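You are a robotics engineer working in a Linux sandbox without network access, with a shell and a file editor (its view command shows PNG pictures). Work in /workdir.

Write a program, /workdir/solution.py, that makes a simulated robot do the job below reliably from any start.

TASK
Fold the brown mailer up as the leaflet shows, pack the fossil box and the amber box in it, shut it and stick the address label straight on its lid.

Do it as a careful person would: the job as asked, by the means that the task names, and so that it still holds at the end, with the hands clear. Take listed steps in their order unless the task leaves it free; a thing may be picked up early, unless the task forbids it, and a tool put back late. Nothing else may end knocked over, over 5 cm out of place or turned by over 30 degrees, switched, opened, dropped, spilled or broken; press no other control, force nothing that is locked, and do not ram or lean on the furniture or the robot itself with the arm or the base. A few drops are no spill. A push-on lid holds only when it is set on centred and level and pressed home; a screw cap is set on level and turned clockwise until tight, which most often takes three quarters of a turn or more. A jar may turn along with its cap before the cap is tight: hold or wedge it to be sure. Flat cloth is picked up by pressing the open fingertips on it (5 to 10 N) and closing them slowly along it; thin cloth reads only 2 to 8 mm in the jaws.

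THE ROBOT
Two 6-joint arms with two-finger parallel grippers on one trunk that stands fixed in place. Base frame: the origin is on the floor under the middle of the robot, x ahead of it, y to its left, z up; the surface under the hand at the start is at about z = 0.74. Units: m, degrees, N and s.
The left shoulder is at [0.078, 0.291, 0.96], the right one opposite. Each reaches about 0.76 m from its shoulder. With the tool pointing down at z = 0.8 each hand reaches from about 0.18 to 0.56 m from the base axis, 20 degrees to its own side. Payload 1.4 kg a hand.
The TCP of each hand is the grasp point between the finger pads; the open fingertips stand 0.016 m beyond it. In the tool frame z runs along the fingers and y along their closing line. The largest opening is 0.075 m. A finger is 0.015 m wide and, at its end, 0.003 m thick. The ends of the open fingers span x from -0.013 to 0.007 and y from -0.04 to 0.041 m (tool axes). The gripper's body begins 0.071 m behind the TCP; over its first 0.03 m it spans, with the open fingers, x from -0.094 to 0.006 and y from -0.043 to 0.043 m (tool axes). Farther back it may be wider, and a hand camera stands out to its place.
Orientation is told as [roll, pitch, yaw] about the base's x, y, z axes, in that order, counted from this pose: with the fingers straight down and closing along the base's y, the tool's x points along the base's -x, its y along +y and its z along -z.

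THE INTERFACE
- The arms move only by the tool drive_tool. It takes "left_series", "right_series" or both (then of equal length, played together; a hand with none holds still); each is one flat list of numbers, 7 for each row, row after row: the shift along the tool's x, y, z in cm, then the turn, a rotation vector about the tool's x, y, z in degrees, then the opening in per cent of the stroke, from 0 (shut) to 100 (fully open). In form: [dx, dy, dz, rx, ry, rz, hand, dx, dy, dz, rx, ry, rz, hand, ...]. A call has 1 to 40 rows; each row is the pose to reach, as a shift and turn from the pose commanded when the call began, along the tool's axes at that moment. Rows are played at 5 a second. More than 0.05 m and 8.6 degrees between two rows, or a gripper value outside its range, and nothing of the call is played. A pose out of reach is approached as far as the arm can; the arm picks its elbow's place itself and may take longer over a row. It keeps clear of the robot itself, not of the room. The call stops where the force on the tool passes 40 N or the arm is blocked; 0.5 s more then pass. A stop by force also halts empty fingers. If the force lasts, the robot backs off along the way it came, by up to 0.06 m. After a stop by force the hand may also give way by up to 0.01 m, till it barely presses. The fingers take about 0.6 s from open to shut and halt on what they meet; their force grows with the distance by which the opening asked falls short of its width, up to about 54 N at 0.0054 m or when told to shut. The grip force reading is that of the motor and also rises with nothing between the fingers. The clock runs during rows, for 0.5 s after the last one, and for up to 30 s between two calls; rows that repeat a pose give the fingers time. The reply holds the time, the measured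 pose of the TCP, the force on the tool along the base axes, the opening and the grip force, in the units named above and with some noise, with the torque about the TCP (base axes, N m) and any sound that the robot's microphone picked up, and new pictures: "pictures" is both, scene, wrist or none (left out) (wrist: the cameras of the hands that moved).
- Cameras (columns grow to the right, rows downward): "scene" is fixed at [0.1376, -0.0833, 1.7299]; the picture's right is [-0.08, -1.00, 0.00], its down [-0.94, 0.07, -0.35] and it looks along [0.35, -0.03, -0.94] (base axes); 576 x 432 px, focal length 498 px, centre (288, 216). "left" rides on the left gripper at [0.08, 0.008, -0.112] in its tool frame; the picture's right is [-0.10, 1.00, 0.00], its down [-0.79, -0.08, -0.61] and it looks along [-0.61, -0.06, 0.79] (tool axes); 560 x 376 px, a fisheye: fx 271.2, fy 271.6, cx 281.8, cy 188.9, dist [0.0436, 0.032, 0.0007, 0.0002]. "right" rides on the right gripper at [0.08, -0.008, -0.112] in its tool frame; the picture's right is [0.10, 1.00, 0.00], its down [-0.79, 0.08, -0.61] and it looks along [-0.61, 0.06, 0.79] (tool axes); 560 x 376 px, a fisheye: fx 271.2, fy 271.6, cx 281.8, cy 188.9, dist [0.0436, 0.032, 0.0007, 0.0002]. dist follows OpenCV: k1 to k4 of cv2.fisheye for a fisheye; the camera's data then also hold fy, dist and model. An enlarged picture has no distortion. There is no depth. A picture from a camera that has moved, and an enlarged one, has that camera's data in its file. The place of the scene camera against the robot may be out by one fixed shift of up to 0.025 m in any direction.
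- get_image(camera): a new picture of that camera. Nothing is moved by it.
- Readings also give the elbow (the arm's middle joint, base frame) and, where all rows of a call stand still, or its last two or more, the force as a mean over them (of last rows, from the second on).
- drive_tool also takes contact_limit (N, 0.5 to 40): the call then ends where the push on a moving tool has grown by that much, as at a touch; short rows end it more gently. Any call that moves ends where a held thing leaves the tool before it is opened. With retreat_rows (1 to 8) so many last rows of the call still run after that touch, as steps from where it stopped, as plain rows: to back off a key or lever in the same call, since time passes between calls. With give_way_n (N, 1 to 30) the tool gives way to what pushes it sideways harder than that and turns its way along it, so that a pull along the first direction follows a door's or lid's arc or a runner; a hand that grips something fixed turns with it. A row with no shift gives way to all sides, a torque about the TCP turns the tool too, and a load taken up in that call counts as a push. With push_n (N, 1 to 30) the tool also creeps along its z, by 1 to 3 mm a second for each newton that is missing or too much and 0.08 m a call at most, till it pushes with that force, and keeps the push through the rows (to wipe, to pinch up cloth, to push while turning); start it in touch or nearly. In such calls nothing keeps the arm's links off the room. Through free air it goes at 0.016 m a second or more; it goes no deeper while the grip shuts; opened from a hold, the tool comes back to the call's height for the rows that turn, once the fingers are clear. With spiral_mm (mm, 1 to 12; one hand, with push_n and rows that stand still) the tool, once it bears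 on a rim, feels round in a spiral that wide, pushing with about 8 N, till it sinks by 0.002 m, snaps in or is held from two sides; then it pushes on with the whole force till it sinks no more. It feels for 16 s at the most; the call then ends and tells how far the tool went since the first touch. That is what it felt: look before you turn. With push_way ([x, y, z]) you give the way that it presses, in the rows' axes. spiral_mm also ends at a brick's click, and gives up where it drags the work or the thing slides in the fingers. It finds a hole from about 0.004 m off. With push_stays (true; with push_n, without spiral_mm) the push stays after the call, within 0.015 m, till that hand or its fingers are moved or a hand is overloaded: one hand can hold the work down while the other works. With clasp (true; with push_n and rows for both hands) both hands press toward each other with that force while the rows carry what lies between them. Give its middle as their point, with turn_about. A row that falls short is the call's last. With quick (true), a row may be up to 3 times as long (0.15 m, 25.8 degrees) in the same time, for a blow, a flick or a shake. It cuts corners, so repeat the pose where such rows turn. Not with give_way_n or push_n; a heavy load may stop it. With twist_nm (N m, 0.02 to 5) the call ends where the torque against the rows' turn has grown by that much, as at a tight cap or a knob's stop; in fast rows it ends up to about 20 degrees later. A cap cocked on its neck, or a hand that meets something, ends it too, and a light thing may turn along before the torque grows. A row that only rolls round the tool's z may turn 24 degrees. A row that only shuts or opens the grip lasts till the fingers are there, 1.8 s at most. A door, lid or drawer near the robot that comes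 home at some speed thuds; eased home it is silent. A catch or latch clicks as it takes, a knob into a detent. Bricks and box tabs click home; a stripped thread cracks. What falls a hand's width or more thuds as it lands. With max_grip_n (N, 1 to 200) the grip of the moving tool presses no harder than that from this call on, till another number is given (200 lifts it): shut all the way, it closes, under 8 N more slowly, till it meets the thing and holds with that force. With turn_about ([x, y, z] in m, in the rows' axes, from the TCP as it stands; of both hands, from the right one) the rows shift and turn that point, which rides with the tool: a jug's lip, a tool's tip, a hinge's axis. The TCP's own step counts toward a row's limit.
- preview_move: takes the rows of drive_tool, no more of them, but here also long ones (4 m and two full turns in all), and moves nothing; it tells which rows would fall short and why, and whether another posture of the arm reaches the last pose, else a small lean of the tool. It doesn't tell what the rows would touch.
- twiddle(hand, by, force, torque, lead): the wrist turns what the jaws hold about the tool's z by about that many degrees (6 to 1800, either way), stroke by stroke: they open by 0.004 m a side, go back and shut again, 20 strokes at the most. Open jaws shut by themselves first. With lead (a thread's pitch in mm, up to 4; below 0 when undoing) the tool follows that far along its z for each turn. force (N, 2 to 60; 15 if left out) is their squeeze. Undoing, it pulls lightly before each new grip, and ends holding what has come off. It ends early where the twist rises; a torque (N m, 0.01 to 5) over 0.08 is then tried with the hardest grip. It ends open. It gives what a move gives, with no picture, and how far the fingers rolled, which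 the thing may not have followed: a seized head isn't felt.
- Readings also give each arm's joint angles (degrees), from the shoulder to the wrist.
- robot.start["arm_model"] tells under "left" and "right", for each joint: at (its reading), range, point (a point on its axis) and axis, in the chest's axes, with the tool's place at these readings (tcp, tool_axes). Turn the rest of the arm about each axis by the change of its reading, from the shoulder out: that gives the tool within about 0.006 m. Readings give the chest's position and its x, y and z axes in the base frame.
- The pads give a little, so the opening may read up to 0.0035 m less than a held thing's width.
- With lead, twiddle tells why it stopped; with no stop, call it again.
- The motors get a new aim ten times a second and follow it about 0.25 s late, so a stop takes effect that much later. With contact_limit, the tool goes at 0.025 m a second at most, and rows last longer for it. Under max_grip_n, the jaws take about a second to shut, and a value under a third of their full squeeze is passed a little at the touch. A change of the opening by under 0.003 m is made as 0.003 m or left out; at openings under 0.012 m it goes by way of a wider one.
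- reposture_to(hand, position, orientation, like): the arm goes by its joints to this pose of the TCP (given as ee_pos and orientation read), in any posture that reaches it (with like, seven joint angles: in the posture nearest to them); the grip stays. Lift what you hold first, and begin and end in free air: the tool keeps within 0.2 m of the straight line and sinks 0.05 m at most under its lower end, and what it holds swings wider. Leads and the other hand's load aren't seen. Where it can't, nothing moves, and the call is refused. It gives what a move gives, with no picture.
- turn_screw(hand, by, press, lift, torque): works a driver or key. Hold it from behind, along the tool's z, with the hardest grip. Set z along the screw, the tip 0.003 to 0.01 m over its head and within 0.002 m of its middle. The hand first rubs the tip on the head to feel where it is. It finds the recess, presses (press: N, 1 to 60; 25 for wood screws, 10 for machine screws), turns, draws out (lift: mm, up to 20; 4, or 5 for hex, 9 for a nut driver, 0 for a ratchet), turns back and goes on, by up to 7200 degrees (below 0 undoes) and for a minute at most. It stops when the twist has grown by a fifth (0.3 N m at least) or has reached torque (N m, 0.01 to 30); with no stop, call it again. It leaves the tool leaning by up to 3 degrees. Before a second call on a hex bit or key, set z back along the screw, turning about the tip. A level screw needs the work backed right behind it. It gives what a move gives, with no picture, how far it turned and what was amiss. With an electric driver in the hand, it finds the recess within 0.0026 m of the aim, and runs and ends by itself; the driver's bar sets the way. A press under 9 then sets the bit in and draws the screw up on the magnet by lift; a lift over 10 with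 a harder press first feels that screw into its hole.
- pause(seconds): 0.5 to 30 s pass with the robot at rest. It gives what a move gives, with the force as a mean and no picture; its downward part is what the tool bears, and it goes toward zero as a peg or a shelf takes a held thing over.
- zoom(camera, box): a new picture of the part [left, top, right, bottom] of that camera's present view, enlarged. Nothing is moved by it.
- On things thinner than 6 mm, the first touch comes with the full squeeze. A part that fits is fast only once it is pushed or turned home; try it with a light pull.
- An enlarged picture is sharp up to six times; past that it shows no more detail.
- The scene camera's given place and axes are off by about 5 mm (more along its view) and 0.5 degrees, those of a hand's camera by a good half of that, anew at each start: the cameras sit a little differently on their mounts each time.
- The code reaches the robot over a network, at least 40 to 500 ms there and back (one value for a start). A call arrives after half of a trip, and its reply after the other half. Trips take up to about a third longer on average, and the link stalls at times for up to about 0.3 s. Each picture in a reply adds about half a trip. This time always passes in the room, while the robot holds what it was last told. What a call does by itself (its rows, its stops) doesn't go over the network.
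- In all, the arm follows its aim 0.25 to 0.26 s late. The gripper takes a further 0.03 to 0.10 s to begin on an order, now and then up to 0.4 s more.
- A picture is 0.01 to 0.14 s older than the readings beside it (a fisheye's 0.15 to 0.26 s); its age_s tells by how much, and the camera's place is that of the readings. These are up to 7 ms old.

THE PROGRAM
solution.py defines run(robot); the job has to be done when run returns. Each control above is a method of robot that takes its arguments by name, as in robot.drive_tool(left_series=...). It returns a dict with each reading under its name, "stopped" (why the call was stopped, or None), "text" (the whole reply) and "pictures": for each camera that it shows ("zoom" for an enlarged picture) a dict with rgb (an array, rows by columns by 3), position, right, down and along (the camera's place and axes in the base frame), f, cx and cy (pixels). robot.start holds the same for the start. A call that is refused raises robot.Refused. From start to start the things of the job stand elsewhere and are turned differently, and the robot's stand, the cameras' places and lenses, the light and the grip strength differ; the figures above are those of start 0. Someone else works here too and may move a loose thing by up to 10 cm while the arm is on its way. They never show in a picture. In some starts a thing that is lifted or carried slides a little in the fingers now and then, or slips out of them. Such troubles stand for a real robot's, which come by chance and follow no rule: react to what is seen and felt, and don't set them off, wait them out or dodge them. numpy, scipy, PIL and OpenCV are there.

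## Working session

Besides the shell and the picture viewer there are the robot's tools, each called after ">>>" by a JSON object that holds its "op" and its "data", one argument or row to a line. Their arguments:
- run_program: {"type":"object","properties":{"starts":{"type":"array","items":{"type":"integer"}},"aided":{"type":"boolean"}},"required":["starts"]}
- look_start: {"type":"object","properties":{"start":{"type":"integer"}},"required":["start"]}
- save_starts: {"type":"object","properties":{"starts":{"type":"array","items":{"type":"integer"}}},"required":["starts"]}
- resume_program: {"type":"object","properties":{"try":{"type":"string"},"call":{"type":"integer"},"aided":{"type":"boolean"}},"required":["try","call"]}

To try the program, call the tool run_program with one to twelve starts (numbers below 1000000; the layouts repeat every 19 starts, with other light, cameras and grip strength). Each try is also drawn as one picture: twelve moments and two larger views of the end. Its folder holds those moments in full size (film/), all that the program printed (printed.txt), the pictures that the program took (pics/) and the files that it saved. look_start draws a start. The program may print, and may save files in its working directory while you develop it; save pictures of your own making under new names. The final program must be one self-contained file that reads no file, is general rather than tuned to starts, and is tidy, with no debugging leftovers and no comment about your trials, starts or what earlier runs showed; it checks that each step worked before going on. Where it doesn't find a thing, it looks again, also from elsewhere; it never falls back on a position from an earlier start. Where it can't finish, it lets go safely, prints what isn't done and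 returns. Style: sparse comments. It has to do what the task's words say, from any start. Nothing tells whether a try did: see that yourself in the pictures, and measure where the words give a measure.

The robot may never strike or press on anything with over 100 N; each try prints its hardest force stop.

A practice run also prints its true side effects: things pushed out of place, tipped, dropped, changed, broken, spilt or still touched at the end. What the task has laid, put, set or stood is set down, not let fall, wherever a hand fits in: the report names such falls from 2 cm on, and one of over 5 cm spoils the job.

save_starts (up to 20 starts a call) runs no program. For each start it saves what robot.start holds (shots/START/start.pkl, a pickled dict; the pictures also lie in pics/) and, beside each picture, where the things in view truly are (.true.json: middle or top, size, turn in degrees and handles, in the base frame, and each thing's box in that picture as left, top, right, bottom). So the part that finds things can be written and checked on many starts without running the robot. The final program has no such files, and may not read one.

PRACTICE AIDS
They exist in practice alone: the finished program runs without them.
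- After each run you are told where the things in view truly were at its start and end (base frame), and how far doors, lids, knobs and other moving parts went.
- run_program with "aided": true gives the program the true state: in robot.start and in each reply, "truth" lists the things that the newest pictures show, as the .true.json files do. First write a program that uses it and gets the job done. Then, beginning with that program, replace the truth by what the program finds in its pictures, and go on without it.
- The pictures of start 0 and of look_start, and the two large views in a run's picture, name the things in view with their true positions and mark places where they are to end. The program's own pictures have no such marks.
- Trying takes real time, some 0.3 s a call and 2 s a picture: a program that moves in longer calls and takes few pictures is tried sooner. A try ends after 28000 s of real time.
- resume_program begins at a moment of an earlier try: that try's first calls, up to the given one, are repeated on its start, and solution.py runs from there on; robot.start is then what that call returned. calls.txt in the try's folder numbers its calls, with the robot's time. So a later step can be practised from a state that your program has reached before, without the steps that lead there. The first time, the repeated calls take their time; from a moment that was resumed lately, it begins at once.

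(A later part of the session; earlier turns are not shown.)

```bash
cd /workdir; ls
```

```text
core.py
dev.py
dry.py
ed.py
final.py
flt.sh
fmt.py
job.py
lg.sh
log.txt
mk.py
mk.sh
mont.py
old
pics
runs
shots
show.sh
solution.py
start0
sum.sh
tmp
vis.py
```

```bash
cd /workdir; sed -n 385,560p job.py
```

```text
        front,rear,hinges=corner(b,lid,118);p=(front+rear)/2;d=rear-front;x,_,z=hinges[0]-p;down=min(4.5,200/x)
        return on_corner(h,p,np.degrees(np.arctan2(d[2],d[0])),norm(d),0,((200-down*x)/z,0,-down))
    ahead,moment,tilt=table((15,12,170,0),(48,4,40,30))(b.ang['lid']);clear=lambda off:press(b.ang['lid'],b.ang['tuck'],tilt,66,off=off)
    b.swing(h,[clear(12).but([-30,h*130,30]),clear(12).but(UP*30)]);b.expect(4,lid=b.ang['lid']);sight(b,h);b.move(h,clear(10),step=15,free=1)
    a0=b.ang['tuck'];lid=min(b.ang['lid']+ahead,53);first=[clear(0),press(lid,a0+10,tilt,66,(moment,45))]
    bend=[press(lid,a,tilt+(60-a)/3,66-(a-60)/5,(moment,165*min(1,(a-a0)/(.8*a0+10)))) for a in np.linspace(a0+25,110,4)];b.move(h,first+bend,step=6,hold=2)
    b.move(h,grip(lid),step=7,hold=3);b.expect(6,tuck=74)
    if b.error(h)[2]>12:raise Trouble('the tuck flap does not fold')
    b.move(h,[grip(a) for a in np.linspace(lid,last,5)[1:]],step=7);b.expect(10,lid=max(lid-5,15))
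    if b.error(h)[2]>18:b.move(h,[grip(40),grip(22)],step=10);raise Trouble('the lid does not go down')
    if b.error(h)@(.5,0,1)>1:b.move(h,grip(last).but(F=b.force(h)*[1,0,1]),hold=2)
def reopen(b,h):
    """Lifts a half shut lid by the edge of its tuck flap, which lies outside the front wall."""
    def at(lid,off=0,F=0):
        edge,_,hinges=corner(b,lid,b.ang['tuck'],r=52.4);x,_,z=edge-hinges[0]
        return on_corner(h,edge+[7-off,0,-10],35,75,-1,unit(np.array([z+30,0,-x]))*F)
    lid=b.ang['lid'];b.swing(h,at(lid,16).but([-10,0,60]));sight(b,h);lid=b.ang['lid'];b.move(h,at(lid,16),step=10,free=1);b.expect(10,lid=25)
    b.move(h,[at(lid,0,.5)]+[at(a,0,2) for a in np.linspace(lid-10,10,5)],step=8);b.wait(10)
    b.move(h,[at(25,0,1),at(42),at(42,20),at(42,20).but([-10,0,50])],step=10);b.expect(6,tuck=60);b.look(h);b.aside(h);b.survey()
def steady(b,h):
    """Holds the mailer down by a fingertip on its side wall."""
    press_down(b,h,'side wall',(-20,83,LID+1),(0,15,-38),14,0,(0,-1.5),1)
    if b.error(h)[2]<-11:raise Trouble('the finger slips off the side wall')
def shut(b,h):
    """Leads the tuck flap in, unless it is in already, and presses the lid down."""
    home=lambda lid,tilt,g,F:on_corner(h,corner(b,lid,90)[1],tilt,g,1,(0,0,-F))
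    if b.ang['lid']<55 or b.ang['tuck']<84:steady(b,-h)
    try:
        if b.ang['lid']>40 and b.ang['tuck']<84:reopen(b,h)
        if b.ang['lid']<55:lead_in(b,h)
        else:b.swing(h,home(55,14,46,0))
        b.move(h,[home(70,16,44,5),home(73,9,58,5),home(81,4,64,5),home(90,0,66,6)],step=7)
        if b.error(h)[2]>20:raise Trouble('the lid does not go down')
        b.move(h,home(90,0,66,14),hold=5);b.wait(10);b.expect(10,lid=90-np.clip(b.error(h)[2],0,50));b.expect(3,tuck=88)
    finally:
        w=b.now(h).slack().but(g=66);b.move(h,[w.but(UP*5),w.but(UP*max(205-w.p[2],5))],step=20);b.aside(h)
        if -h in b.holding:lift_off(b,-h,30);b.aside(-h)
def lid_is_shut(b):
    """Tells whether the scene camera's picture fits a shut lid, and no better an open one."""
    share=find_mailer(b);kept=b.x.copy(),b.P.copy()
    if share<.42:
        b.expect(10,lid=15,tuck=74)
        if find_mailer(b)>share+.08:return False
        b.x[:],b.P=kept
    return share>0 and b.ang['lid']>84
'# The label'
def slope(a): return np.array([-np.cos(rad(a)),0,np.sin(rad(a))])
ADDRESS=frame(p=(3,-20,LID));BAR=np.array([-12.5,0,0]);BITE=14
def label_grip(O,tilt,skew): return lambda p,g=0:P(p,Ry(tilt)@Rz(skew)@np.c_[[0,1,0],UP,[1,0,0]],g,-1).moved(O)
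def pinch_path(O,tilt,skew):
    w=label_grip(O,tilt,skew);at=lambda a:BAR+25*slope(a)-BITE*slope(tilt)
    peel=[w(BAR+[du,0,dz]+(25-BITE)*slope(tilt)) for du,dz in((1,12),(8,32),(16,56),(5,95))]
    return [w(at(0)+[-16,0,55],60),w(at(0)+[-16,0,-1],60)]+[w(at(tilt*k),60) for k in(0,.33,.67)]+[w(at(tilt),g) for g in range(60,-1,-10)]+peel
def take_label(b):
    """Gets a finger under the label's free end, pinches it and peels it off."""
    find(b,LABEL);path=lambda:pinch_path(inv(b.M)@b.place(LABEL),tilt,b.skew)
    worth=lambda how:ease(b,RIGHT,pinch_path(inv(b.M)@b.place(LABEL),*how),b.obstacles[1:2])-how[0]*.45-how[1]*.5
    tilt,b.skew=max(product(range(30,76,9),(0,10,20,30)),key=worth);b.swing(RIGHT,path()[0],free=1)
    for k in(1,2):sight(b,RIGHT,LABEL);b.move(RIGHT,path()[k],step=7,free=1)
    b.look(RIGHT,LABEL);b.move(RIGHT,path()[3:-4],step=4,hold=3,max_grip_n=200);b.move(RIGHT,path()[-4:],step=10);b.carrying.add(RIGHT)
def lay_label(b,tilt=48):
    """Lays the label down from its far end, holds it there, and draws the finger out from under it."""
    grip=label_grip(ADDRESS,tilt,b.skew);at=lambda far,middle,z=0:grip([37.5,0,z]+25*slope(tilt*far)+25*slope(tilt*middle)+(25-BITE)*slope(tilt))
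    b.swing(RIGHT,at(1,1,60),free=1)
    if b.survey(LABEL)>.8:b.carrying.clear();raise Trouble('the label is still on the feeder')
    if not b.look(RIGHT):find_mailer(b)
    b.move(RIGHT,at(1,1,12),step=8,free=1);b.look(RIGHT)
    b.move(RIGHT,[at(1,1),at(.5,.67),at(0,.33),at(0,0),at(0,0).but(F=-UP*1.5)],step=4,hold=2)
    try:press_down(b,LEFT,'label',(32,7,LID),(-48,18,-32),7,0)
    except Trouble:b.aside(LEFT)
    b.carrying.clear();w=at(0,0).but(g=14);b.move(RIGHT,w,hold=2);b.move(RIGHT,[w.but([-12,0,-3]),w.but([-28,0,0],F=(-3,0,0)),w.but([-40,0,25],F=(-3,0,0))],step=4)
    b.aside(RIGHT);b.aside(LEFT)
def label_on_lid(b):
    """Looks for the label on the lid, and notes where it lies."""
    find_mailer(b);score,*p=spot_address(b.picture('scene'),b.scene(),b.M@frame(p=UP*LID));b.places[LABEL]=frame(b.M[:3,:3],[*p,TABLE+LID]);return score>.65
def smooth_label(b,h):
    X,Y=np.clip((inv(b.M)@b.places[LABEL])[:2,3],(-20,-45),(20,45));at=lambda u,z,F=0:W(h,(X+u,h*Y,LID+z),(0,20,0),40,0,(0,0,-F))
    b.swing(h,at(25,50),free=1);sight(b,h)
    for u in(25,0,-25):b.move(h,[at(u,20),at(u,8)]);b.move(h,[at(u,0),at(u,0,5)],step=5,hold=2);lift_off(b,h,20)
    b.aside()
'# The job'
def do(step,*hands): return [partial(step,h=h) for h in hands]
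def crease_steps(h): return do(crease_back,h)+do(crease_front,h)
def raise_steps(h): return do(raise_back,h)+do(press_back,h)
def handier(b,steps,later=lambda h:[]):
    """The hand that has more room for some steps, and needs less moving of the mailer for them."""
    plans={h:best_place(b,steps(h),steps(h)+later(h)) for h in HAND};return max(HAND,key=lambda h:plans[h][0]-b.distance(plans[h][1])/20)
def survey_table(b): attempt(b,'finding the mailer',lambda:look_round(b))
def crease_walls(b):
    h=handier(b,crease_steps,raise_steps);make_room(b,crease_steps(h),crease_steps(h)+raise_steps(h))
    work(b,'creasing the back wall',crease_back,h,lambda:b.ang['back']>14)
    work(b,'creasing the front wall',crease_front,h,lambda:b.ang['front']>11,4);b.aside()
def stand_back(b):
    h=handier(b,raise_steps);make_room(b,raise_steps(h))
    work(b,'raising the back wall',raise_back,h,lambda:b.ang['back']>58)
    work(b,'setting the back wall',press_back,h,lambda:b.ang['back']>72)
def stand_front(b):
    both=lambda h:do(raise_front,h)+side_steps(-h);h=handier(b,lambda h:do(raise_front,h),both);make_room(b,do(raise_front,h),both(h))
    work(b,'raising the front wall',raise_front,h)
def first_side(b): fold_side(b,-next(iter(b.holding)))
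def second_side(b):
    h=LEFT if 'outerR' in b.fixed else RIGHT;let_go(b,h);work(b,'holding the front wall',take_front,-h);fold_side(b,h)
def pack_boxes(b): pack(b,AMBER,31 if pack(b,FOSSIL,-28)<0 else -35);find_mailer(b)
def fold_lid(b):
    for h in(RIGHT,LEFT):
        let_go(b,h);work(b,'holding the front wall',take_front,-h);make_room(b,do(fold_wing,h))
        fold_over(b,f'folding the {HAND[h]} wing',fold_wing,h,'wing',88,78)
    make_room(b,do(bend_tuck,LEFT)+do(shut,LEFT)+[lay_label])
    work(b,'bending the tuck flap',bend_tuck,LEFT,lambda:b.ang['tuck']>25)
def shut_lid(b):
    def step():
        if b.ang['lid']<25:settle(b,do(shut,LEFT),enough=5)
        elif b.ang['lid']<68:b.expect(6,lid=min(b.ang['lid'],54),tuck=58);b.survey()
        else:b.expect(12,tuck=90);b.survey()
        free_hands(b);shut(b,LEFT)
    attempt(b,'shutting the lid',step,lambda:lid_is_shut(b),4);b.fix(lid=91,tuck=88,wingL=92,wingR=92)
def label_lid(b):
    def step():
        if not b.carrying:settle(b,[lay_label],enough=8);take_label(b)
        lay_label(b)
    attempt(b,'sticking the label on',step,lambda:label_on_lid(b))
    h=max(HAND,key=lambda h:comfort_here(b,do(smooth_label,h)));attempt(b,'pressing the label down',lambda:smooth_label(b,h))
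STAGES=[('finding the things',survey_table),('creasing the walls',crease_walls),('standing the back wall up',stand_back),('standing the front wall up',stand_front),('folding the first side',first_side),('folding the second side',second_side),('packing the boxes',pack_boxes),('folding the wings and the tuck flap',fold_lid),('shutting the lid',shut_lid),('sticking the label on',label_lid)]
def give_up(b):
    """Sets down a box that is still held, and takes both hands away."""
    b.holding.clear()
    if LEFT in b.carrying:
        with suppress(Trouble):w=b.put_back.moved(inv(b.M));b.swing(LEFT,[w.but(UP*80,g=0),w.but(g=0),w],hold=3)
    b.carrying.clear()
    for h in HAND:withdraw(b,h)
def run(robot):
    b=Rig(robot)
    for k,(_,stage) in enumerate(STAGES):
        try:stage(b)
        except(Unfinished,Trouble,robot.Refused,np.linalg.LinAlgError) as reason:
            print(f'Gave up: {reason}.');print('Not done:',', '.join(what for what,_ in STAGES[k:]));give_up(b);return
    print('The mailer is folded, packed, shut and labelled.')
```

```bash
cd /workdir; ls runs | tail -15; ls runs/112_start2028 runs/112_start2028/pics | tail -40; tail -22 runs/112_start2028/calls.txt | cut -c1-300
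```

```text
109_start2023
110_start2023
111_start2023
112_start2026
112_start2027
112_start2028
112_start2029
112_start2030
112_start2031
112_start2032
112_start2034
112_start2039
112_start2041
112_start2042
112_start2061
517_right.json
517_right.png
522_zoom.json
522_zoom.png
523_scene.json
523_scene.png
524_zoom.json
524_zoom.png
526_right.json
526_right.png
527_right.json
527_right.png
529_right.json
529_right.png
530_right.json
530_right.png
532_zoom.json
532_zoom.png
533_scene.json
533_scene.png
534_zoom.json
534_zoom.png
535_scene.json
535_scene.png
536_zoom.json
536_zoom.png
538_right.json
538_right.png
539_right.json
539_right.png
541_right.json
541_right.png
542_right.json
542_right.png
544_zoom.json
544_zoom.png
545_scene.json
545_scene.png
546_zoom.json
546_zoom.png
475 1322.5 s drive_tool
476 1322.6 s get_image
477 1323.8 s get_image
478 1326.7 s drive_tool
479 1326.8 s get_image
480 1328.0 s get_image
481 1333.1 s drive_tool
482 1333.2 s zoom
483 1334.0 s get_image
484 1334.8 s zoom
485 1335.5 s get_image
486 1336.7 s zoom
487 1340.8 s drive_tool
488 1340.8 s get_image
489 1341.9 s get_image
490 1344.8 s drive_tool
491 1344.9 s get_image
492 1346.1 s get_image
493 1351.2 s drive_tool
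494 1351.3 s zoom
495 1352.0 s get_image
496 1352.7 s zoom
```

```bash
cd /workdir; cat core.py
```

```text
'# The robot'
LEFT,RIGHT=1,-1;HAND={LEFT:'left',RIGHT:'right'}
DOWN=np.diag([-1.,1,-1]);JI=[0,1,3,4,5,6]
STIFF=np.array([80,80,80,10,10,10.])
FLEX=rad([.06,.05,.07,.5,.3,.2]);PLAY=rad([-.19,-.05,-.05,0,-.1,-.1]);QMID=np.array([0,.7,1.5,.7,1.57,0])
ARM_SIGMA=np.r_[rad([1.8]*6),rad([.8]*6),FLEX*.7,rad([.3,.25,.25,.4,.35,.35]),[.7]*3,[1.]*3]
SCENE,CREASES,THING,STATES=slice(3,9),slice(69,85),85,88;ARM={LEFT:9,RIGHT:39}
class Trouble(Exception):
    """A move or a look went wrong."""
class Kin:
    """One arm's kinematics, without its third joint, which stays at zero."""
    def __init__(s,m):
        chest=np.array([0,0,960.])
        s.at=rad(m['at'])[JI]; s.lim=rad(m['range'])[JI]
        s.pt=np.array(m['point'])[JI]*1000+chest; s.ax=unit(np.array(m['axis'])[JI])
        U,_,V=np.linalg.svd(np.array(m['tool_axes']).T); s.T=frame(U@V,np.array(m['tcp'])*1000+chest)
    def fk(s,q):
        R=np.eye(3);t=np.zeros(3);P=[];A=[]
        for pt,ax,Ri in zip(s.pt,s.ax,Rv(s.ax*(q-s.at)[:,None])):
            P.append(R@pt+t);A.append(R@ax);t=t+R@(pt-Ri@pt);R=R@Ri
        return frame(R,t)@s.T,np.array(P),np.array(A)
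    def solve(s,T):
        """Joint angles for tool poses, in closed form."""
        T0,pt,ax=s.fk(rad([0,0,90,0,90,0]));centre=np.array([pt[4,0],*pt[5,1:]]);upper,fore=(pt[2:4]-pt[1:3])[:,::2]@[1,1j]
        w=T[...,:3,:3]@app(inv(T0),centre)+T[...,:3,3]-pt[0];heading=np.arctan2(w[...,1],w[...,0])
        x,z=(Rv(-UP*heading.reshape(-1,1)).reshape(T[...,:3,:3].shape)@T[...,:3,k,None] for k in(0,2));x,z=x[...,0],z[...,0]
        pitch=np.arctan2(-z[...,2],z[...,0]);down=np.stack([-np.sin(pitch),0*pitch,-np.cos(pitch)],-1)
        d=np.hypot(w[...,0],w[...,1])+1j*w[...,2]-(pt[1]-pt[0])[::2]@[1,1j]-(centre[0]-pt[3,0])*np.exp(-1j*pitch)
        bend=np.arccos(np.clip((abs(d)**2-abs(upper)**2-abs(fore)**2)/2/abs(upper*fore),-1,1))
        q2=np.angle(upper/d*(1+abs(fore/upper)*np.exp(-1j*bend)));q3=bend-np.angle(upper/fore)
        return np.stack([heading*ax[0,2],q2,q3+np.pi/2,pitch-q2-q3,np.pi/2+np.arcsin(np.clip(z[...,1],-1,1))*ax[4,2],np.arctan2(dot(np.cross(down,x),z),dot(down,x))[...,0]*ax[5,0]],-1)
    def room(s,q):
        """Roughly how many mm the tool is from a joint's limit or the arm's full stretch."""
        return np.minimum(3*np.degrees(np.minimum(q-s.lim[:,0],s.lim[:,1]-q).min(-1)),510*(.995-np.cos(q[...,2]/2-rad(7))))
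    def within(s,q,margin):
        """Keeps angles off the joints' limits, and the arm off its full stretch."""
        q=q+max(rad(28+margin)-q[2],0)*np.array([0,-.5,1,-.5,0,0]);return np.clip(q,s.lim[:,0]+rad(margin),s.lim[:,1]-rad(margin))
    def ik(s,T,q=None):
        q=s.solve(T) if q is None else q.copy()
        for _ in range(15):
            T0,P,A=s.fk(q);J=np.vstack([np.cross(A,T0[:3,3]-P).T,A.T*200])
            e=np.r_[T[:3,3]-T0[:3,3],rv(T[:3,:3]@T0[:3,:3].T)*200]
            if np.abs(e).max()<.01:break
            d=np.linalg.solve(J.T@J+10*np.eye(6),J.T@e);q=s.within(q+d*min(1,.4/np.abs(d).max()),-4)
        return q,norm(e)<15
    def loads(s,q,p,F):
        """The joint torques of the arm's weight, and of a force at a point."""
        T,P,A=s.fk(q);g=np.zeros(6)
        for m,c,k in((1.2,(P[1]+P[2])/2,2),(1,(P[2]+P[3])/2,3),(.45,P[3]*.3+P[4]*.7,4),(.4,P[5],5),(.7,app(T,[-40,0,-90]),6)):
            g[:k]-=np.cross(A[:k],c-P[:k])[:,2]*m*.0098
        return g,np.cross(A,p-P)@F/1000
def tipoff(g,side): return np.array([-2,side*g/2,16.])
class P:
    """A fingertip's place (side 0: between both), the tool's rotation, the opening and the force."""
    def __init__(s,p,R,g=0,side=0,F=(0,0,0)): s.p=np.array(p,float);s.R=R;s.g=g;s.side=side;s.F=np.array(F,float)
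    def T(s): return frame(s.R,s.p-s.R@tipoff(s.g,s.side))
    def moved(s,M): return P(app(M,s.p),M[:3,:3]@s.R,s.g,s.side,M[:3,:3]@s.F)
    def on(s,side): return s.but(p=app(s.T(),tipoff(s.g,side)),side=side)
    def at(s,T): return s.but(p=app(T,tipoff(s.g,s.side)),R=T[:3,:3])
    def to(s,o,t): return P(s.p+(o.p-s.p)*t,s.R@Rv(rv(s.R.T@o.R)*t),s.g+(o.g-s.g)*t,o.side,s.F+(o.F-s.F)*t)
    def but(s,d=0,**k): return P(**{**vars(s),'p':s.p+d,**k})
    def slack(s): return s.but(F=(0,0,0))
def W(h,p,o,g=0,side=0,F=(0,0,0)):
    """A pose of the left hand with o = yaw, pitch and roll, mirrored for the right one."""
    m=np.array([1,h,1]);return P(m*p,Rz(h*o[0])@Rx(h*o[2])@Ry(-o[1])@DOWN,g,h*side,m*F)
def screws(A,Pt,C): return np.vstack([(np.cross(A,C[:3,3]-Pt)@C[:3,:3]).T,(A@C[:3,:3]).T*200])
def shifts(A,C): return np.vstack([(A@C[:3,:3]).T,np.zeros((3,len(A)))])
class Arm:
    """One soft arm: where its tool truly is, and what to command for a wanted pose and force."""
    def __init__(s,h,start,x):
        s.name=HAND[h];s.K=Kin(start['arm_model'][s.name]);s.x=x;s.dir=np.zeros(6);s.tau=np.zeros(6);s.read(start)
        s.goal=P([0,0,0],DOWN,min(s.w,75));s.cmd=s.Tr;s.here();s.lag=np.tile(rad([.28,.85,.65,.55,.45,.45]),(2,1))
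        s.mount=inv(s.Tr)@Cam(start['pictures'][s.name]).T;s.mount[:3,3]=80,8*h,-112
    def read(s,r):
        s.Tr=frame(Rot.from_euler('xyz',r[s.name+'_orientation'],degrees=True).as_matrix()@DOWN,np.array(r[s.name+'_ee_pos'])*1000)
        s.w=r[s.name+'_gripper_width']*1000;s.q=s.K.ik(s.Tr,rad(r[s.name+'_joint angles'])[JI])[0]
    def slip(s,q):
        """True minus read joint angles, their derivative by the calibration, and the force's torques."""
        g,t=s.K.loads(q,s.goal.p,s.goal.F);B=np.hstack([np.diag(v) for v in(np.ones(6),q-QMID,g-t,np.ones(6))])
        return B@s.x[:24]+FLEX*(g-t)+PLAY*s.dir,B,t
    def pose(s): return s.K.fk(s.q+s.slip(s.q)[0])
    def here(s): s.qt=s.q+s.slip(s.q)[0];s.goal=s.goal.at(s.pose()[0])
    def force(s):
        T,Pt,A=s.pose();p=s.goal.at(T).p;J=np.cross(A,p-Pt)
        return s.goal.F+np.linalg.solve(J.T@(J/STIFF[:,None])/1000,s.goal.p-p)
    def camera(s):
        """The hand camera's pose, and its derivative by the calibration."""
        T,Pt,A=s.pose();tip=frame(p=[0,0,16]);C=T@tip@twist(s.x[24:])@inv(tip)@s.mount;R=T[:3,:3]
        return C,np.c_[screws(A,Pt,C)@s.slip(s.q)[1],shifts(R.T,C),screws(R.T,app(T,[0,0,16]),C)/200]
    def aim(s,w):
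        """The pose to command, and the wanted pose with no more force than the arm can strain for."""
        q,ok=s.K.ik(w.T(),s.qt);s.goal=w;t=s.slip(q)[2];strain=norm(s.K.fk(q+t/STIFF)[0][:3,3]-w.T()[:3,3])
        if not ok:raise Trouble(f'{w.p.round()} is out of reach for the {s.name} arm')
        if strain>111:return s.aim(w.but(F=w.F*108/strain))
        s.dir=np.clip(s.dir+(q-s.qt+.15*(t-s.tau)/STIFF)/rad(.1),-1,1);s.qt=q;s.tau=t
        d,_,t=s.slip(q-s.slip(q)[0]);s.qd=q-d
        return s.K.fk(s.K.within(s.qd+s.dir*np.where(s.dir>0,*s.lag)+t/STIFF,.5))[0],w
def named(h,**ang): return {(k if k in PANELS else k+'LR'[h<0]):a for k,a in ang.items()}
def listed(path): return path if isinstance(path,list) else[path]
def shortened(last,rows):
    """Splits the rows that step farther than the robot allows."""
    out={h:[] for h in rows}
    for row in zip(*rows.values()):
        steps=[inv(last[h])@T for h,(T,_) in zip(rows,row)];n=int(max(max(norm(D[:3,3])/48,norm(rv(D[:3,:3]))/rad(8.3)) for D in steps))+1
        for h,D,(T,w) in zip(rows,steps,row):out[h]+=[(last[h]@frame(Rv(rv(D[:3,:3])*t),D[:3,3]*t),w) for t in np.arange(1,n+1)/n];last[h]=T
    return out
def numbers(start,rows):
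    """Rows in the form that drive_tool takes."""
    steps=[(inv(start)@T,w.g) for T,w in rows]
    return [float(v) for D,g in steps for v in(*D[:3,3]/10,*np.degrees(rv(D[:3,:3])),np.clip(g/.75,0,100))]
def row_count(v,w,step):
    """How many rows it takes from one pose to the next."""
    turn=np.degrees(norm(rv(v.R.T@w.R)));shift=norm(w.T()[:3,3]-v.T()[:3,3])
    return int(np.ceil(max(1,norm(w.p-v.p)/step,turn/5.5,norm(w.F-v.F)/2.5,shift/32)))
class Rig:
    """The robot, with one Kalman filter for the mailer, a thing in view and the cameras' and arms' errors."""
    def __init__(s,robot):
        s.r=robot;s.x=np.zeros(STATES);s.P=np.diag(np.r_[1,1,1,[14]*3,[1.7]*3,ARM_SIGMA,ARM_SIGMA,[.3]*16,1,1,1]**2)
        s.A={h:Arm(h,robot.start,s.x[k:k+30]) for h,k in ARM.items()};s.eye=Cam(robot.start['pictures']['scene'])
        s.fixed=set();s.holding={};s.carrying=set();s.clicks=0;s.obstacles=[];s.put_back=None;s.edge=0;s.foot=TABLE;s.places={};s.reserved=[];s.skew=0
        s.parked={h:parking(h,a.K,s.eye.T[:3,3]) for h,a in s.A.items()}
    @property
    def M(s): return frame(Rv(UP*s.x[2]),[*s.x[:2],TABLE])
    @property
    def ang(s): return dict(zip(HINGES,s.x[CREASES]))
    def angle(s,h,name): return s.ang[name if name in PANELS else name+'LR'[h<0]]
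    def place(s,thing): return frame(Rv(UP*s.x[THING+2]),[*s.x[THING:THING+2],s.foot]) if thing else s.M
    def scene(s): return s.eye.T@twist(s.x[SCENE])
    def now(s,h): return s.A[h].goal.moved(inv(s.M))
    def tip(s,h): a=s.A[h];return app(inv(s.M)@a.pose()[0],tipoff(a.w,a.goal.side))
    def error(s,h): return s.tip(h)-s.now(h).p
    def force(s,h): return s.M[:3,:3].T@s.A[h].force()
    def wait(s,seconds): s.r.pause(seconds=seconds)
    def assume(s,k,values,sd):
        k=k+np.arange(len(values));s.x[k]=values;s.P[k]=0;s.P[:,k]=0;s.P[k,k]=np.square(sd)
    def expect(s,sd,h=LEFT,**ang):
        for name,a in named(h,**ang).items():s.assume(CREASES.start+HINGES.index(name),[a],sd)
    def fix(s,h=LEFT,**ang): s.expect(.05,h,**ang);s.fixed=s.fixed|set(named(h,**ang))
    def expect_thing(s,x,y,yaw,foot): s.assume(THING,[x,y,yaw],[6,6,.1]);s.foot=foot
    def distance(s,places): return norm((places-s.x[:3])*[1,1,120],axis=-1)
    def doubt(s,mm): s.P[:3,:3]+=np.diag([mm,mm,mm/100])**2
    def fit(s,cam,C,Jc,loose,thing,sway=5):
        """Updates the filter from a picture of the mailer or a thing; returns the share of outline found."""
        O=s.place(thing);k=THING if thing else 0;n=7 if thing else 22;J=np.zeros((n,STATES));y0=np.zeros(n);extra=np.r_[5,5,5,sway,sway,5,np.zeros(n-6)]**2
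        J[:6]=Jc;J[:6,k:k+2]=shifts(np.eye(3)[:2],C);J[:6,k+2:k+3]=screws(UP[None],O[:3,3],C)
        if not thing:
            free=np.array([name not in s.fixed for name in HINGES]);J[6:,CREASES]=np.eye(16);y0[6:]=s.x[CREASES];extra[6:]=2*free-.2;s.P[CREASES,CREASES]+=np.diag(free*.3)
        spread=lambda:J@s.P@J.T+np.eye(n)*.25;S=spread()+np.diag(extra)
        y,H,hits,share=fit_thing(cam,inv(C)@O,y0,S,thing) if thing else fit_mailer(cam,inv(C)@O,y0,S)
        if hits<15 or share<.27:return 0
        pull=(H+inv(S))@(y-y0)
        for i in range(8):
            S=spread();dy=np.linalg.solve(H+inv(S),pull)
            if dy[:6]@inv(S[:6,:6])@dy[:6]<9:break
            s.P+=np.diag(loose**2)*1.6**i
        S=spread();dy=np.linalg.solve(H+inv(S),pull);G=s.P@J.T@inv(S);s.x+=G@dy;s.P-=G@(S-inv(H+inv(S)))@G.T;s.P=(s.P+s.P.T)/2
        return share
    def picture(s,camera): return Cam(s.r.get_image(camera=camera)['pictures'][camera])
    def look(s,h,thing=None):
        k=ARM[h];C,Ja=s.A[h].camera();J=np.zeros((6,STATES));J[:,k:k+30]=-Ja;loose=np.zeros(STATES);loose[k:k+30]=ARM_SIGMA*np.repeat([.05,.1,.2,.7,.3],6)
        return s.fit(s.picture(HAND[h]),C,J,loose,thing)
    def survey(s,thing=None):
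        """Measures the mailer or a thing in an enlarged scene picture."""
        half=np.array([4,3])*(16.25 if thing else 32.5);middle=app(inv(s.scene())@s.place(thing),(0,0,0) if thing else(40,0,30))
        u=np.clip(s.eye.px(middle),half,s.eye.rgb.shape[1::-1]-half);cam=Cam(s.r.zoom(camera='scene',box=np.r_[u-half,u+half].tolist())['pictures']['zoom'])
        C=s.scene()@inv(s.eye.T)@cam.T;J=np.zeros((6,STATES));loose=np.zeros(STATES);k=THING if thing else 0;loose[k:k+3]=1.5,1.5,rad(.7);axes=s.eye.T[:3,:3].T
        J[:,SCENE]=-np.hstack([shifts(axes,C),screws(axes,s.eye.T[:3,3],C)/200]);return s.fit(cam,C,J,loose,thing,1.5 if s.holding else 5)
    def check_mount(s,h):
        """Corrects the hand camera's place by where it sees the fingers."""
        a=s.A[h];place,error,score=camera_place(Cam(s.r.zoom(camera=a.name,box=[175,70,390,285])['pictures']['zoom']),a.mount,a.w)
        if error<1.5 and score>.25:a.mount[:3,3]=place
    def anchor(s,h):
        """Makes the commanded pose a known one again."""
        a=s.A[h];a.cmd=a.Tr;orientation=Rot.from_matrix(a.Tr[:3,:3]@DOWN).as_euler('xyz',degrees=True)
        with suppress(s.r.Refused):a.read(s.r.reposture_to(hand=a.name,position=(a.Tr[:3,3]/1000).tolist(),orientation=orientation.tolist(),like=np.degrees(np.insert(a.q,2,0)).tolist()))
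    def play(s,rows,**options):
        """Drives rows of (commanded pose, wanted pose) for each hand, and goes on after harmless stops."""
        stops=0
        while all(rows.values()):
            rows=shortened({h:s.A[h].cmd for h in rows},rows)
            series={HAND[h]+'_series':numbers(s.A[h].cmd,R[:40]) for h,R in rows.items()}
            reply=s.r.drive_tool(**series,**options);text=reply['text'];s.clicks+=''.join(re.findall('heard:.*',text)).count('click')
            stop=re.search(r'stopped in row (\d+) \((\w+) hand',text);by_holder=bool(stop) and stop[2]+'_series' not in series
            harmless=bool(stop) and stops<4 and(by_holder or 'left the tool' in text);n=int(stop[1]) if harmless else 40
            for a in s.A.values():a.read(reply)
            for h,R in rows.items():s.A[h].cmd,s.A[h].goal=R[:n][-1];rows[h]=R[n-harmless:]
            if reply['stopped'] or 'out of reach' in text:
                held={h:s.now(h) for h in s.holding if h not in rows};stops+=1
                for h,a in s.A.items():s.anchor(h);a.goal=a.goal.slack();a.here()
                for h,w in held.items():s.bear(h,w.but(F=w.F*(1-.12*by_holder)),s.holding[h])
                if not harmless:raise Trouble(reply['stopped'] or 'a hand could not get to its pose')
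    def go(s,paths,step=30,hold=0,free=0,**options):
        """Moves hands through poses in the mailer's frame; free: they end in the air, showing their lag."""
        paths={h:[w.moved(s.M) for w in listed(path)] for h,path in paths.items()};legs=list(zip(*paths.values()));rows={h:[] for h in paths}
        for k,leg in enumerate(legs):
            pairs=[((rows[h][-1] if k else s.A[h].goal).on(w.side),w) for h,w in zip(paths,leg)]
            n=max(row_count(v,w,step) for v,w in pairs)
            last=k==len(legs)-1;times=np.r_[1:n,[n-.35,n-.1] if last and step>10 else[],[n]*(1+hold*last)]/n
            for h,(v,w) in zip(paths,pairs):rows[h]+=[v.to(w,t) for t in times]
        for h in paths:
            a=s.A[h];k=ARM[h]+18+np.arange(6);keep=np.exp(-norm(a.K.solve(rows[h][-1].T())-a.qt)/.6)
            s.x[k]*=keep;s.P[k]*=keep;s.P[:,k]*=keep;s.P[k,k]+=ARM_SIGMA[18:24]**2*(1-keep**2)
        try:
            plans={h:copy(s.A[h]) for h in paths};rows={h:[plans[h].aim(w) for w in R] for h,R in rows.items()}
            s.play(rows,**options)
            for h,plan in plans.items():a=s.A[h];a.dir,a.qt,a.qd,a.tau=plan.dir,plan.qt,plan.qd,plan.tau
        except(Trouble,s.r.Refused) as error:
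            for h in paths:s.holding.pop(h,None);s.A[h].qt=s.A[h].K.solve(s.A[h].goal.T())
            raise Trouble(str(error)) from None
        for h in paths:
            a=s.A[h]
            if free and norm(s.error(h))>17:raise Trouble(f'something is in the way of the {a.name} hand')
            behind=np.array([a.dir==1,a.dir==-1])*(a.qd-a.q)*a.dir;a.lag=np.clip(a.lag+behind*free,rad(-.2),rad(1.2))
    def move(s,h,path,**options): s.go({h:path},**options)
    def bear(s,h,w,where,**options):
        """Lets a hand hold the mailer down, with less force if the robot stops at that much."""
        try:s.move(h,w,**options)
        except Trouble:s.move(h,w.but(F=w.F*.8),**options)
        s.holding[h]=where
    def arc(s,h,path):
        """Leads up to a path from above, along a line that is straight in the joints."""
        K=s.A[h].K;path=listed(path);start=s.now(h).slack().but(UP*4);up,over=(w.but(UP*max(130-w.p[2],5)) for w in(start,path[0]))
        joints=lambda w,margin:K.within(K.ik(w.moved(s.M).T())[0],margin);pose=lambda w,q:w.at(inv(s.M)@K.fk(q)[0]);s.holding.pop(h,None)
        q0,q1=joints(up,6),joints(over,6);return [pose(start,joints(start,-3))]+[pose(over if t else up,q0+(q1-q0)*t) for t in np.arange(7)/6]+path
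    def swing(s,h,path,**options): s.go({h:s.arc(h,path)},**options)
    def aside(s,*hands):
        out={h:s.parked[h].moved(inv(s.M)).but(g=0 if h in s.carrying else 40) for h in hands or HAND}
        paths={h:s.arc(h,w) for h,w in out.items() if norm(s.now(h).p-w.p)>20}
        if paths:s.go(paths)
        for h in paths:
            if norm(s.tip(h)-out[h].p)>16:s.anchor(h)
    def insist(s,h,least=0):
        """Adds the level force that the fingertip lacks to get to its place."""
        w=s.now(h);ahead=unit(w.F*[1,1,0]);more=(s.force(h)-w.F)*[1,1,0];more+=ahead*max(least-more@ahead,0)
        s.move(h,w.but(F=w.F+more*2.5/max(norm(more),2.5)),hold=2)
    def check_pinch(s,h,least=1,most=6):
        if not least<s.A[h].w<most:raise Trouble(f'the fingers hold {s.A[h].w:.1f} mm')
class Rehearsal(Rig):
    """Notes the poses that steps would go through, and moves nothing."""
    def __init__(s,b):
        vars(s).update(vars(b),x=b.x.copy(),P=b.P.copy(),A={h:copy(a) for h,a in b.A.items()},holding=dict(b.holding),carrying=set())
        s.poses={h:[b.now(h)]*(h in b.holding) for h in HAND}
    def go(s,paths,**options):
        for h,path in paths.items():s.poses[h]+=listed(path);s.A[h].goal=s.poses[h][-1].moved(s.M)
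    def arc(s,h,path): s.holding.pop(h,None);return path
    def tip(s,h): return s.now(h).p
    def force(s,h): return s.now(h).F
    def look(s,*_): return 1
    def survey(s,*_): return 0
    wait=aside=check_pinch=insist=survey
'# Room to move'
def ring(x,y,z): return densify([(*p,z) for p in((x[0],y[0]),(x[1],y[0]),(x[1],y[1]),(x[0],y[1]),(x[0],y[0]))],22)
HULL=np.vstack([ring((-94,6),(-43,43),z) for z in(-55,-101)]+[ring((-80,-8),(-36,36),z) for z in(-135,-170)]+[ring((72,98),(-22,22),z) for z in(-100,-128)]+[[(x,y,z) for x,z in((-95,-40),(-60,-28),(4,-25)) for y in(-25,25)]])
def block(O,x,y,z): return inv(O@frame(p=np.mean([x,y,z],1))),np.ptp([x,y,z],axis=1)/2
TRUNK=[block(np.eye(4),(-300,175),(-600,600),(0,860))]+[block(np.eye(4),(-300,190),(h*200,h*400),(0,930)) for h in HAND]
OPEN_MAILER=[block(np.eye(4),*size) for size in(((-56,56),(-88,88),(0,64)),((44,66),(-123,123),(0,145)),((40,70),(-76,76),(0,218)))]
def parking(h,K,eye):
    """A pose to wait in, in which the arm hides little of the table from the scene camera."""
    rays=unit(np.array(list(product(range(260,600,30),range(-420,421,40),(TABLE,TABLE+80))))-eye)
    def hidden(w):
        limbs=densify(K.fk(K.solve(w.T()))[1][1:],30);body=np.vstack([limbs,app(w.T(),HULL)])-eye
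        radius=np.r_[[55]*len(limbs),[20]*len(HULL)];along=np.maximum(rays@body.T,0);return((body**2).sum(1)-along**2<radius**2).any(1).mean()
    poses=[W(h,p,(yaw,pitch,0)) for p,yaw,pitch in(((200,560,950),30,15),((30,570,950),60,15),((390,410,1080),20,45),((400,290,1080),0,45))]
    return min(poses,key=lambda w:hidden(w)+.04*poses.index(w))
def gap(points,blocks):
    """The least distance of some points from any of these blocks, below 0 inside."""
    points=np.moveaxis(points,-1,0).astype('f4',order='C');least=np.inf
    for O,half in blocks:
        x,y,z=(abs(np.tensordot(row[:3],points,1)+row[3])-size for row,size in zip(O[:3].astype('f4'),half.astype('f4')))
        least=np.minimum(least,np.maximum(np.maximum(x,y),z).min(-1))
    return least
def ease(b,h,path,blocks=()):
    """The least of a hand's clearance and its joints' room in these poses, 36 mm at most."""
    K=b.A[h].K;T=np.array([w.moved(b.M).T() for w in path]);points=np.vstack([app(t,HULL) for t in T])
    return min(K.room(K.solve(T)).min(),gap(points,[*TRUNK,*blocks]),points[:,2].min()-TABLE,36)
def frames(places): return np.array([frame(Rv(UP*yaw),[x,y,TABLE]) for x,y,yaw in places])
def carried(points,M): return points@M[:,:3,:3].transpose(0,2,1)+M[:,None,:3,3]
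def thinned(cloud): return cloud[np.unique(np.round(cloud/12),axis=0,return_index=True)[1]]
def rim(b): return np.vstack([app(T,densify([(*p,0) for p in PANELS[n][3]],20)) for n,T in fold(b.ang).items()])
def comfort(b,steps,places):
    """The ease of some steps at each of these places of the mailer, counting what stands around it."""
    trial=Rehearsal(b)
    for step in steps:step(trial)
    M=frames(places);cloud=[rim(b)*[1,.95,1]];worst=np.minimum(places[:,0]-b.edge-70,36)
    for h,poses in trial.poses.items():
        if poses:K=b.A[h].K;worst=np.minimum(worst,K.room(K.solve(M[:,None]@np.array([w.T() for w in poses]))).min(1))
        cloud+=[app(w.T(),HULL) for w in poses]+[[w.on(side).p for side in HAND] for w in poses]
    cloud=thinned(np.vstack(cloud));cloud=cloud[(cloud[:,2]<210)&(norm(cloud[:,:2],axis=1)>110)]
    for i in filter(len,np.array_split(np.flatnonzero(worst>-20),20)):
        gaps=[worst[i],gap(carried(cloud,M[i]),b.obstacles)+12,gap(carried(cloud[cloud[:,2]>20],M[i]),TRUNK)]
        if b.reserved:gaps.append(gap(carried(thinned(np.vstack(b.reserved)),inv(M[i])),OPEN_MAILER))
        worst[i]=np.min(gaps,0)
    return np.maximum(worst,-30)
def route(b,goal):
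    """Frames from the mailer's place to a goal, on a line that is bowed to keep it off its neighbours."""
    t=np.linspace(0,1,7)[:,None];outline=rim(b);way=lambda bow:frames(b.x[:3]+(goal-b.x[:3])*t+np.sin(np.pi*t)*bow*[1,1,1/120])
    bows=np.array(list(product((0,-20,20),(0,-15,15,-30,30),(0,-15,15))))*min(b.distance(goal)/100,1)
    worth=lambda bow:min(gap(carried(outline,way(bow)[1:-1]),b.obstacles).min(),6)-norm(bow)/10;return way(max(bows,key=worth))
def best_place(b,steps,later=()):
    """The worth of the best place of the mailer for some steps, and that place."""
    grid=np.stack(np.meshgrid(range(258,472,12),range(-140,161,20),rad(range(-42,43,6)),indexing='ij'),-1);places=grid.reshape(-1,3)
    worth=np.minimum(comfort(b,steps,places),27);around=uniform_filter(worth.reshape(grid.shape[:3]),3,mode='constant').ravel()
    worth=(worth+np.minimum(around,worth))/2-b.distance(places)/50;top=np.argsort(-worth)[:150]
    if later:worth[top]+=.4*np.minimum(comfort(b,later,places[top]),24)
    k=top[worth[top].argmax()];return worth[k],places[k]
```

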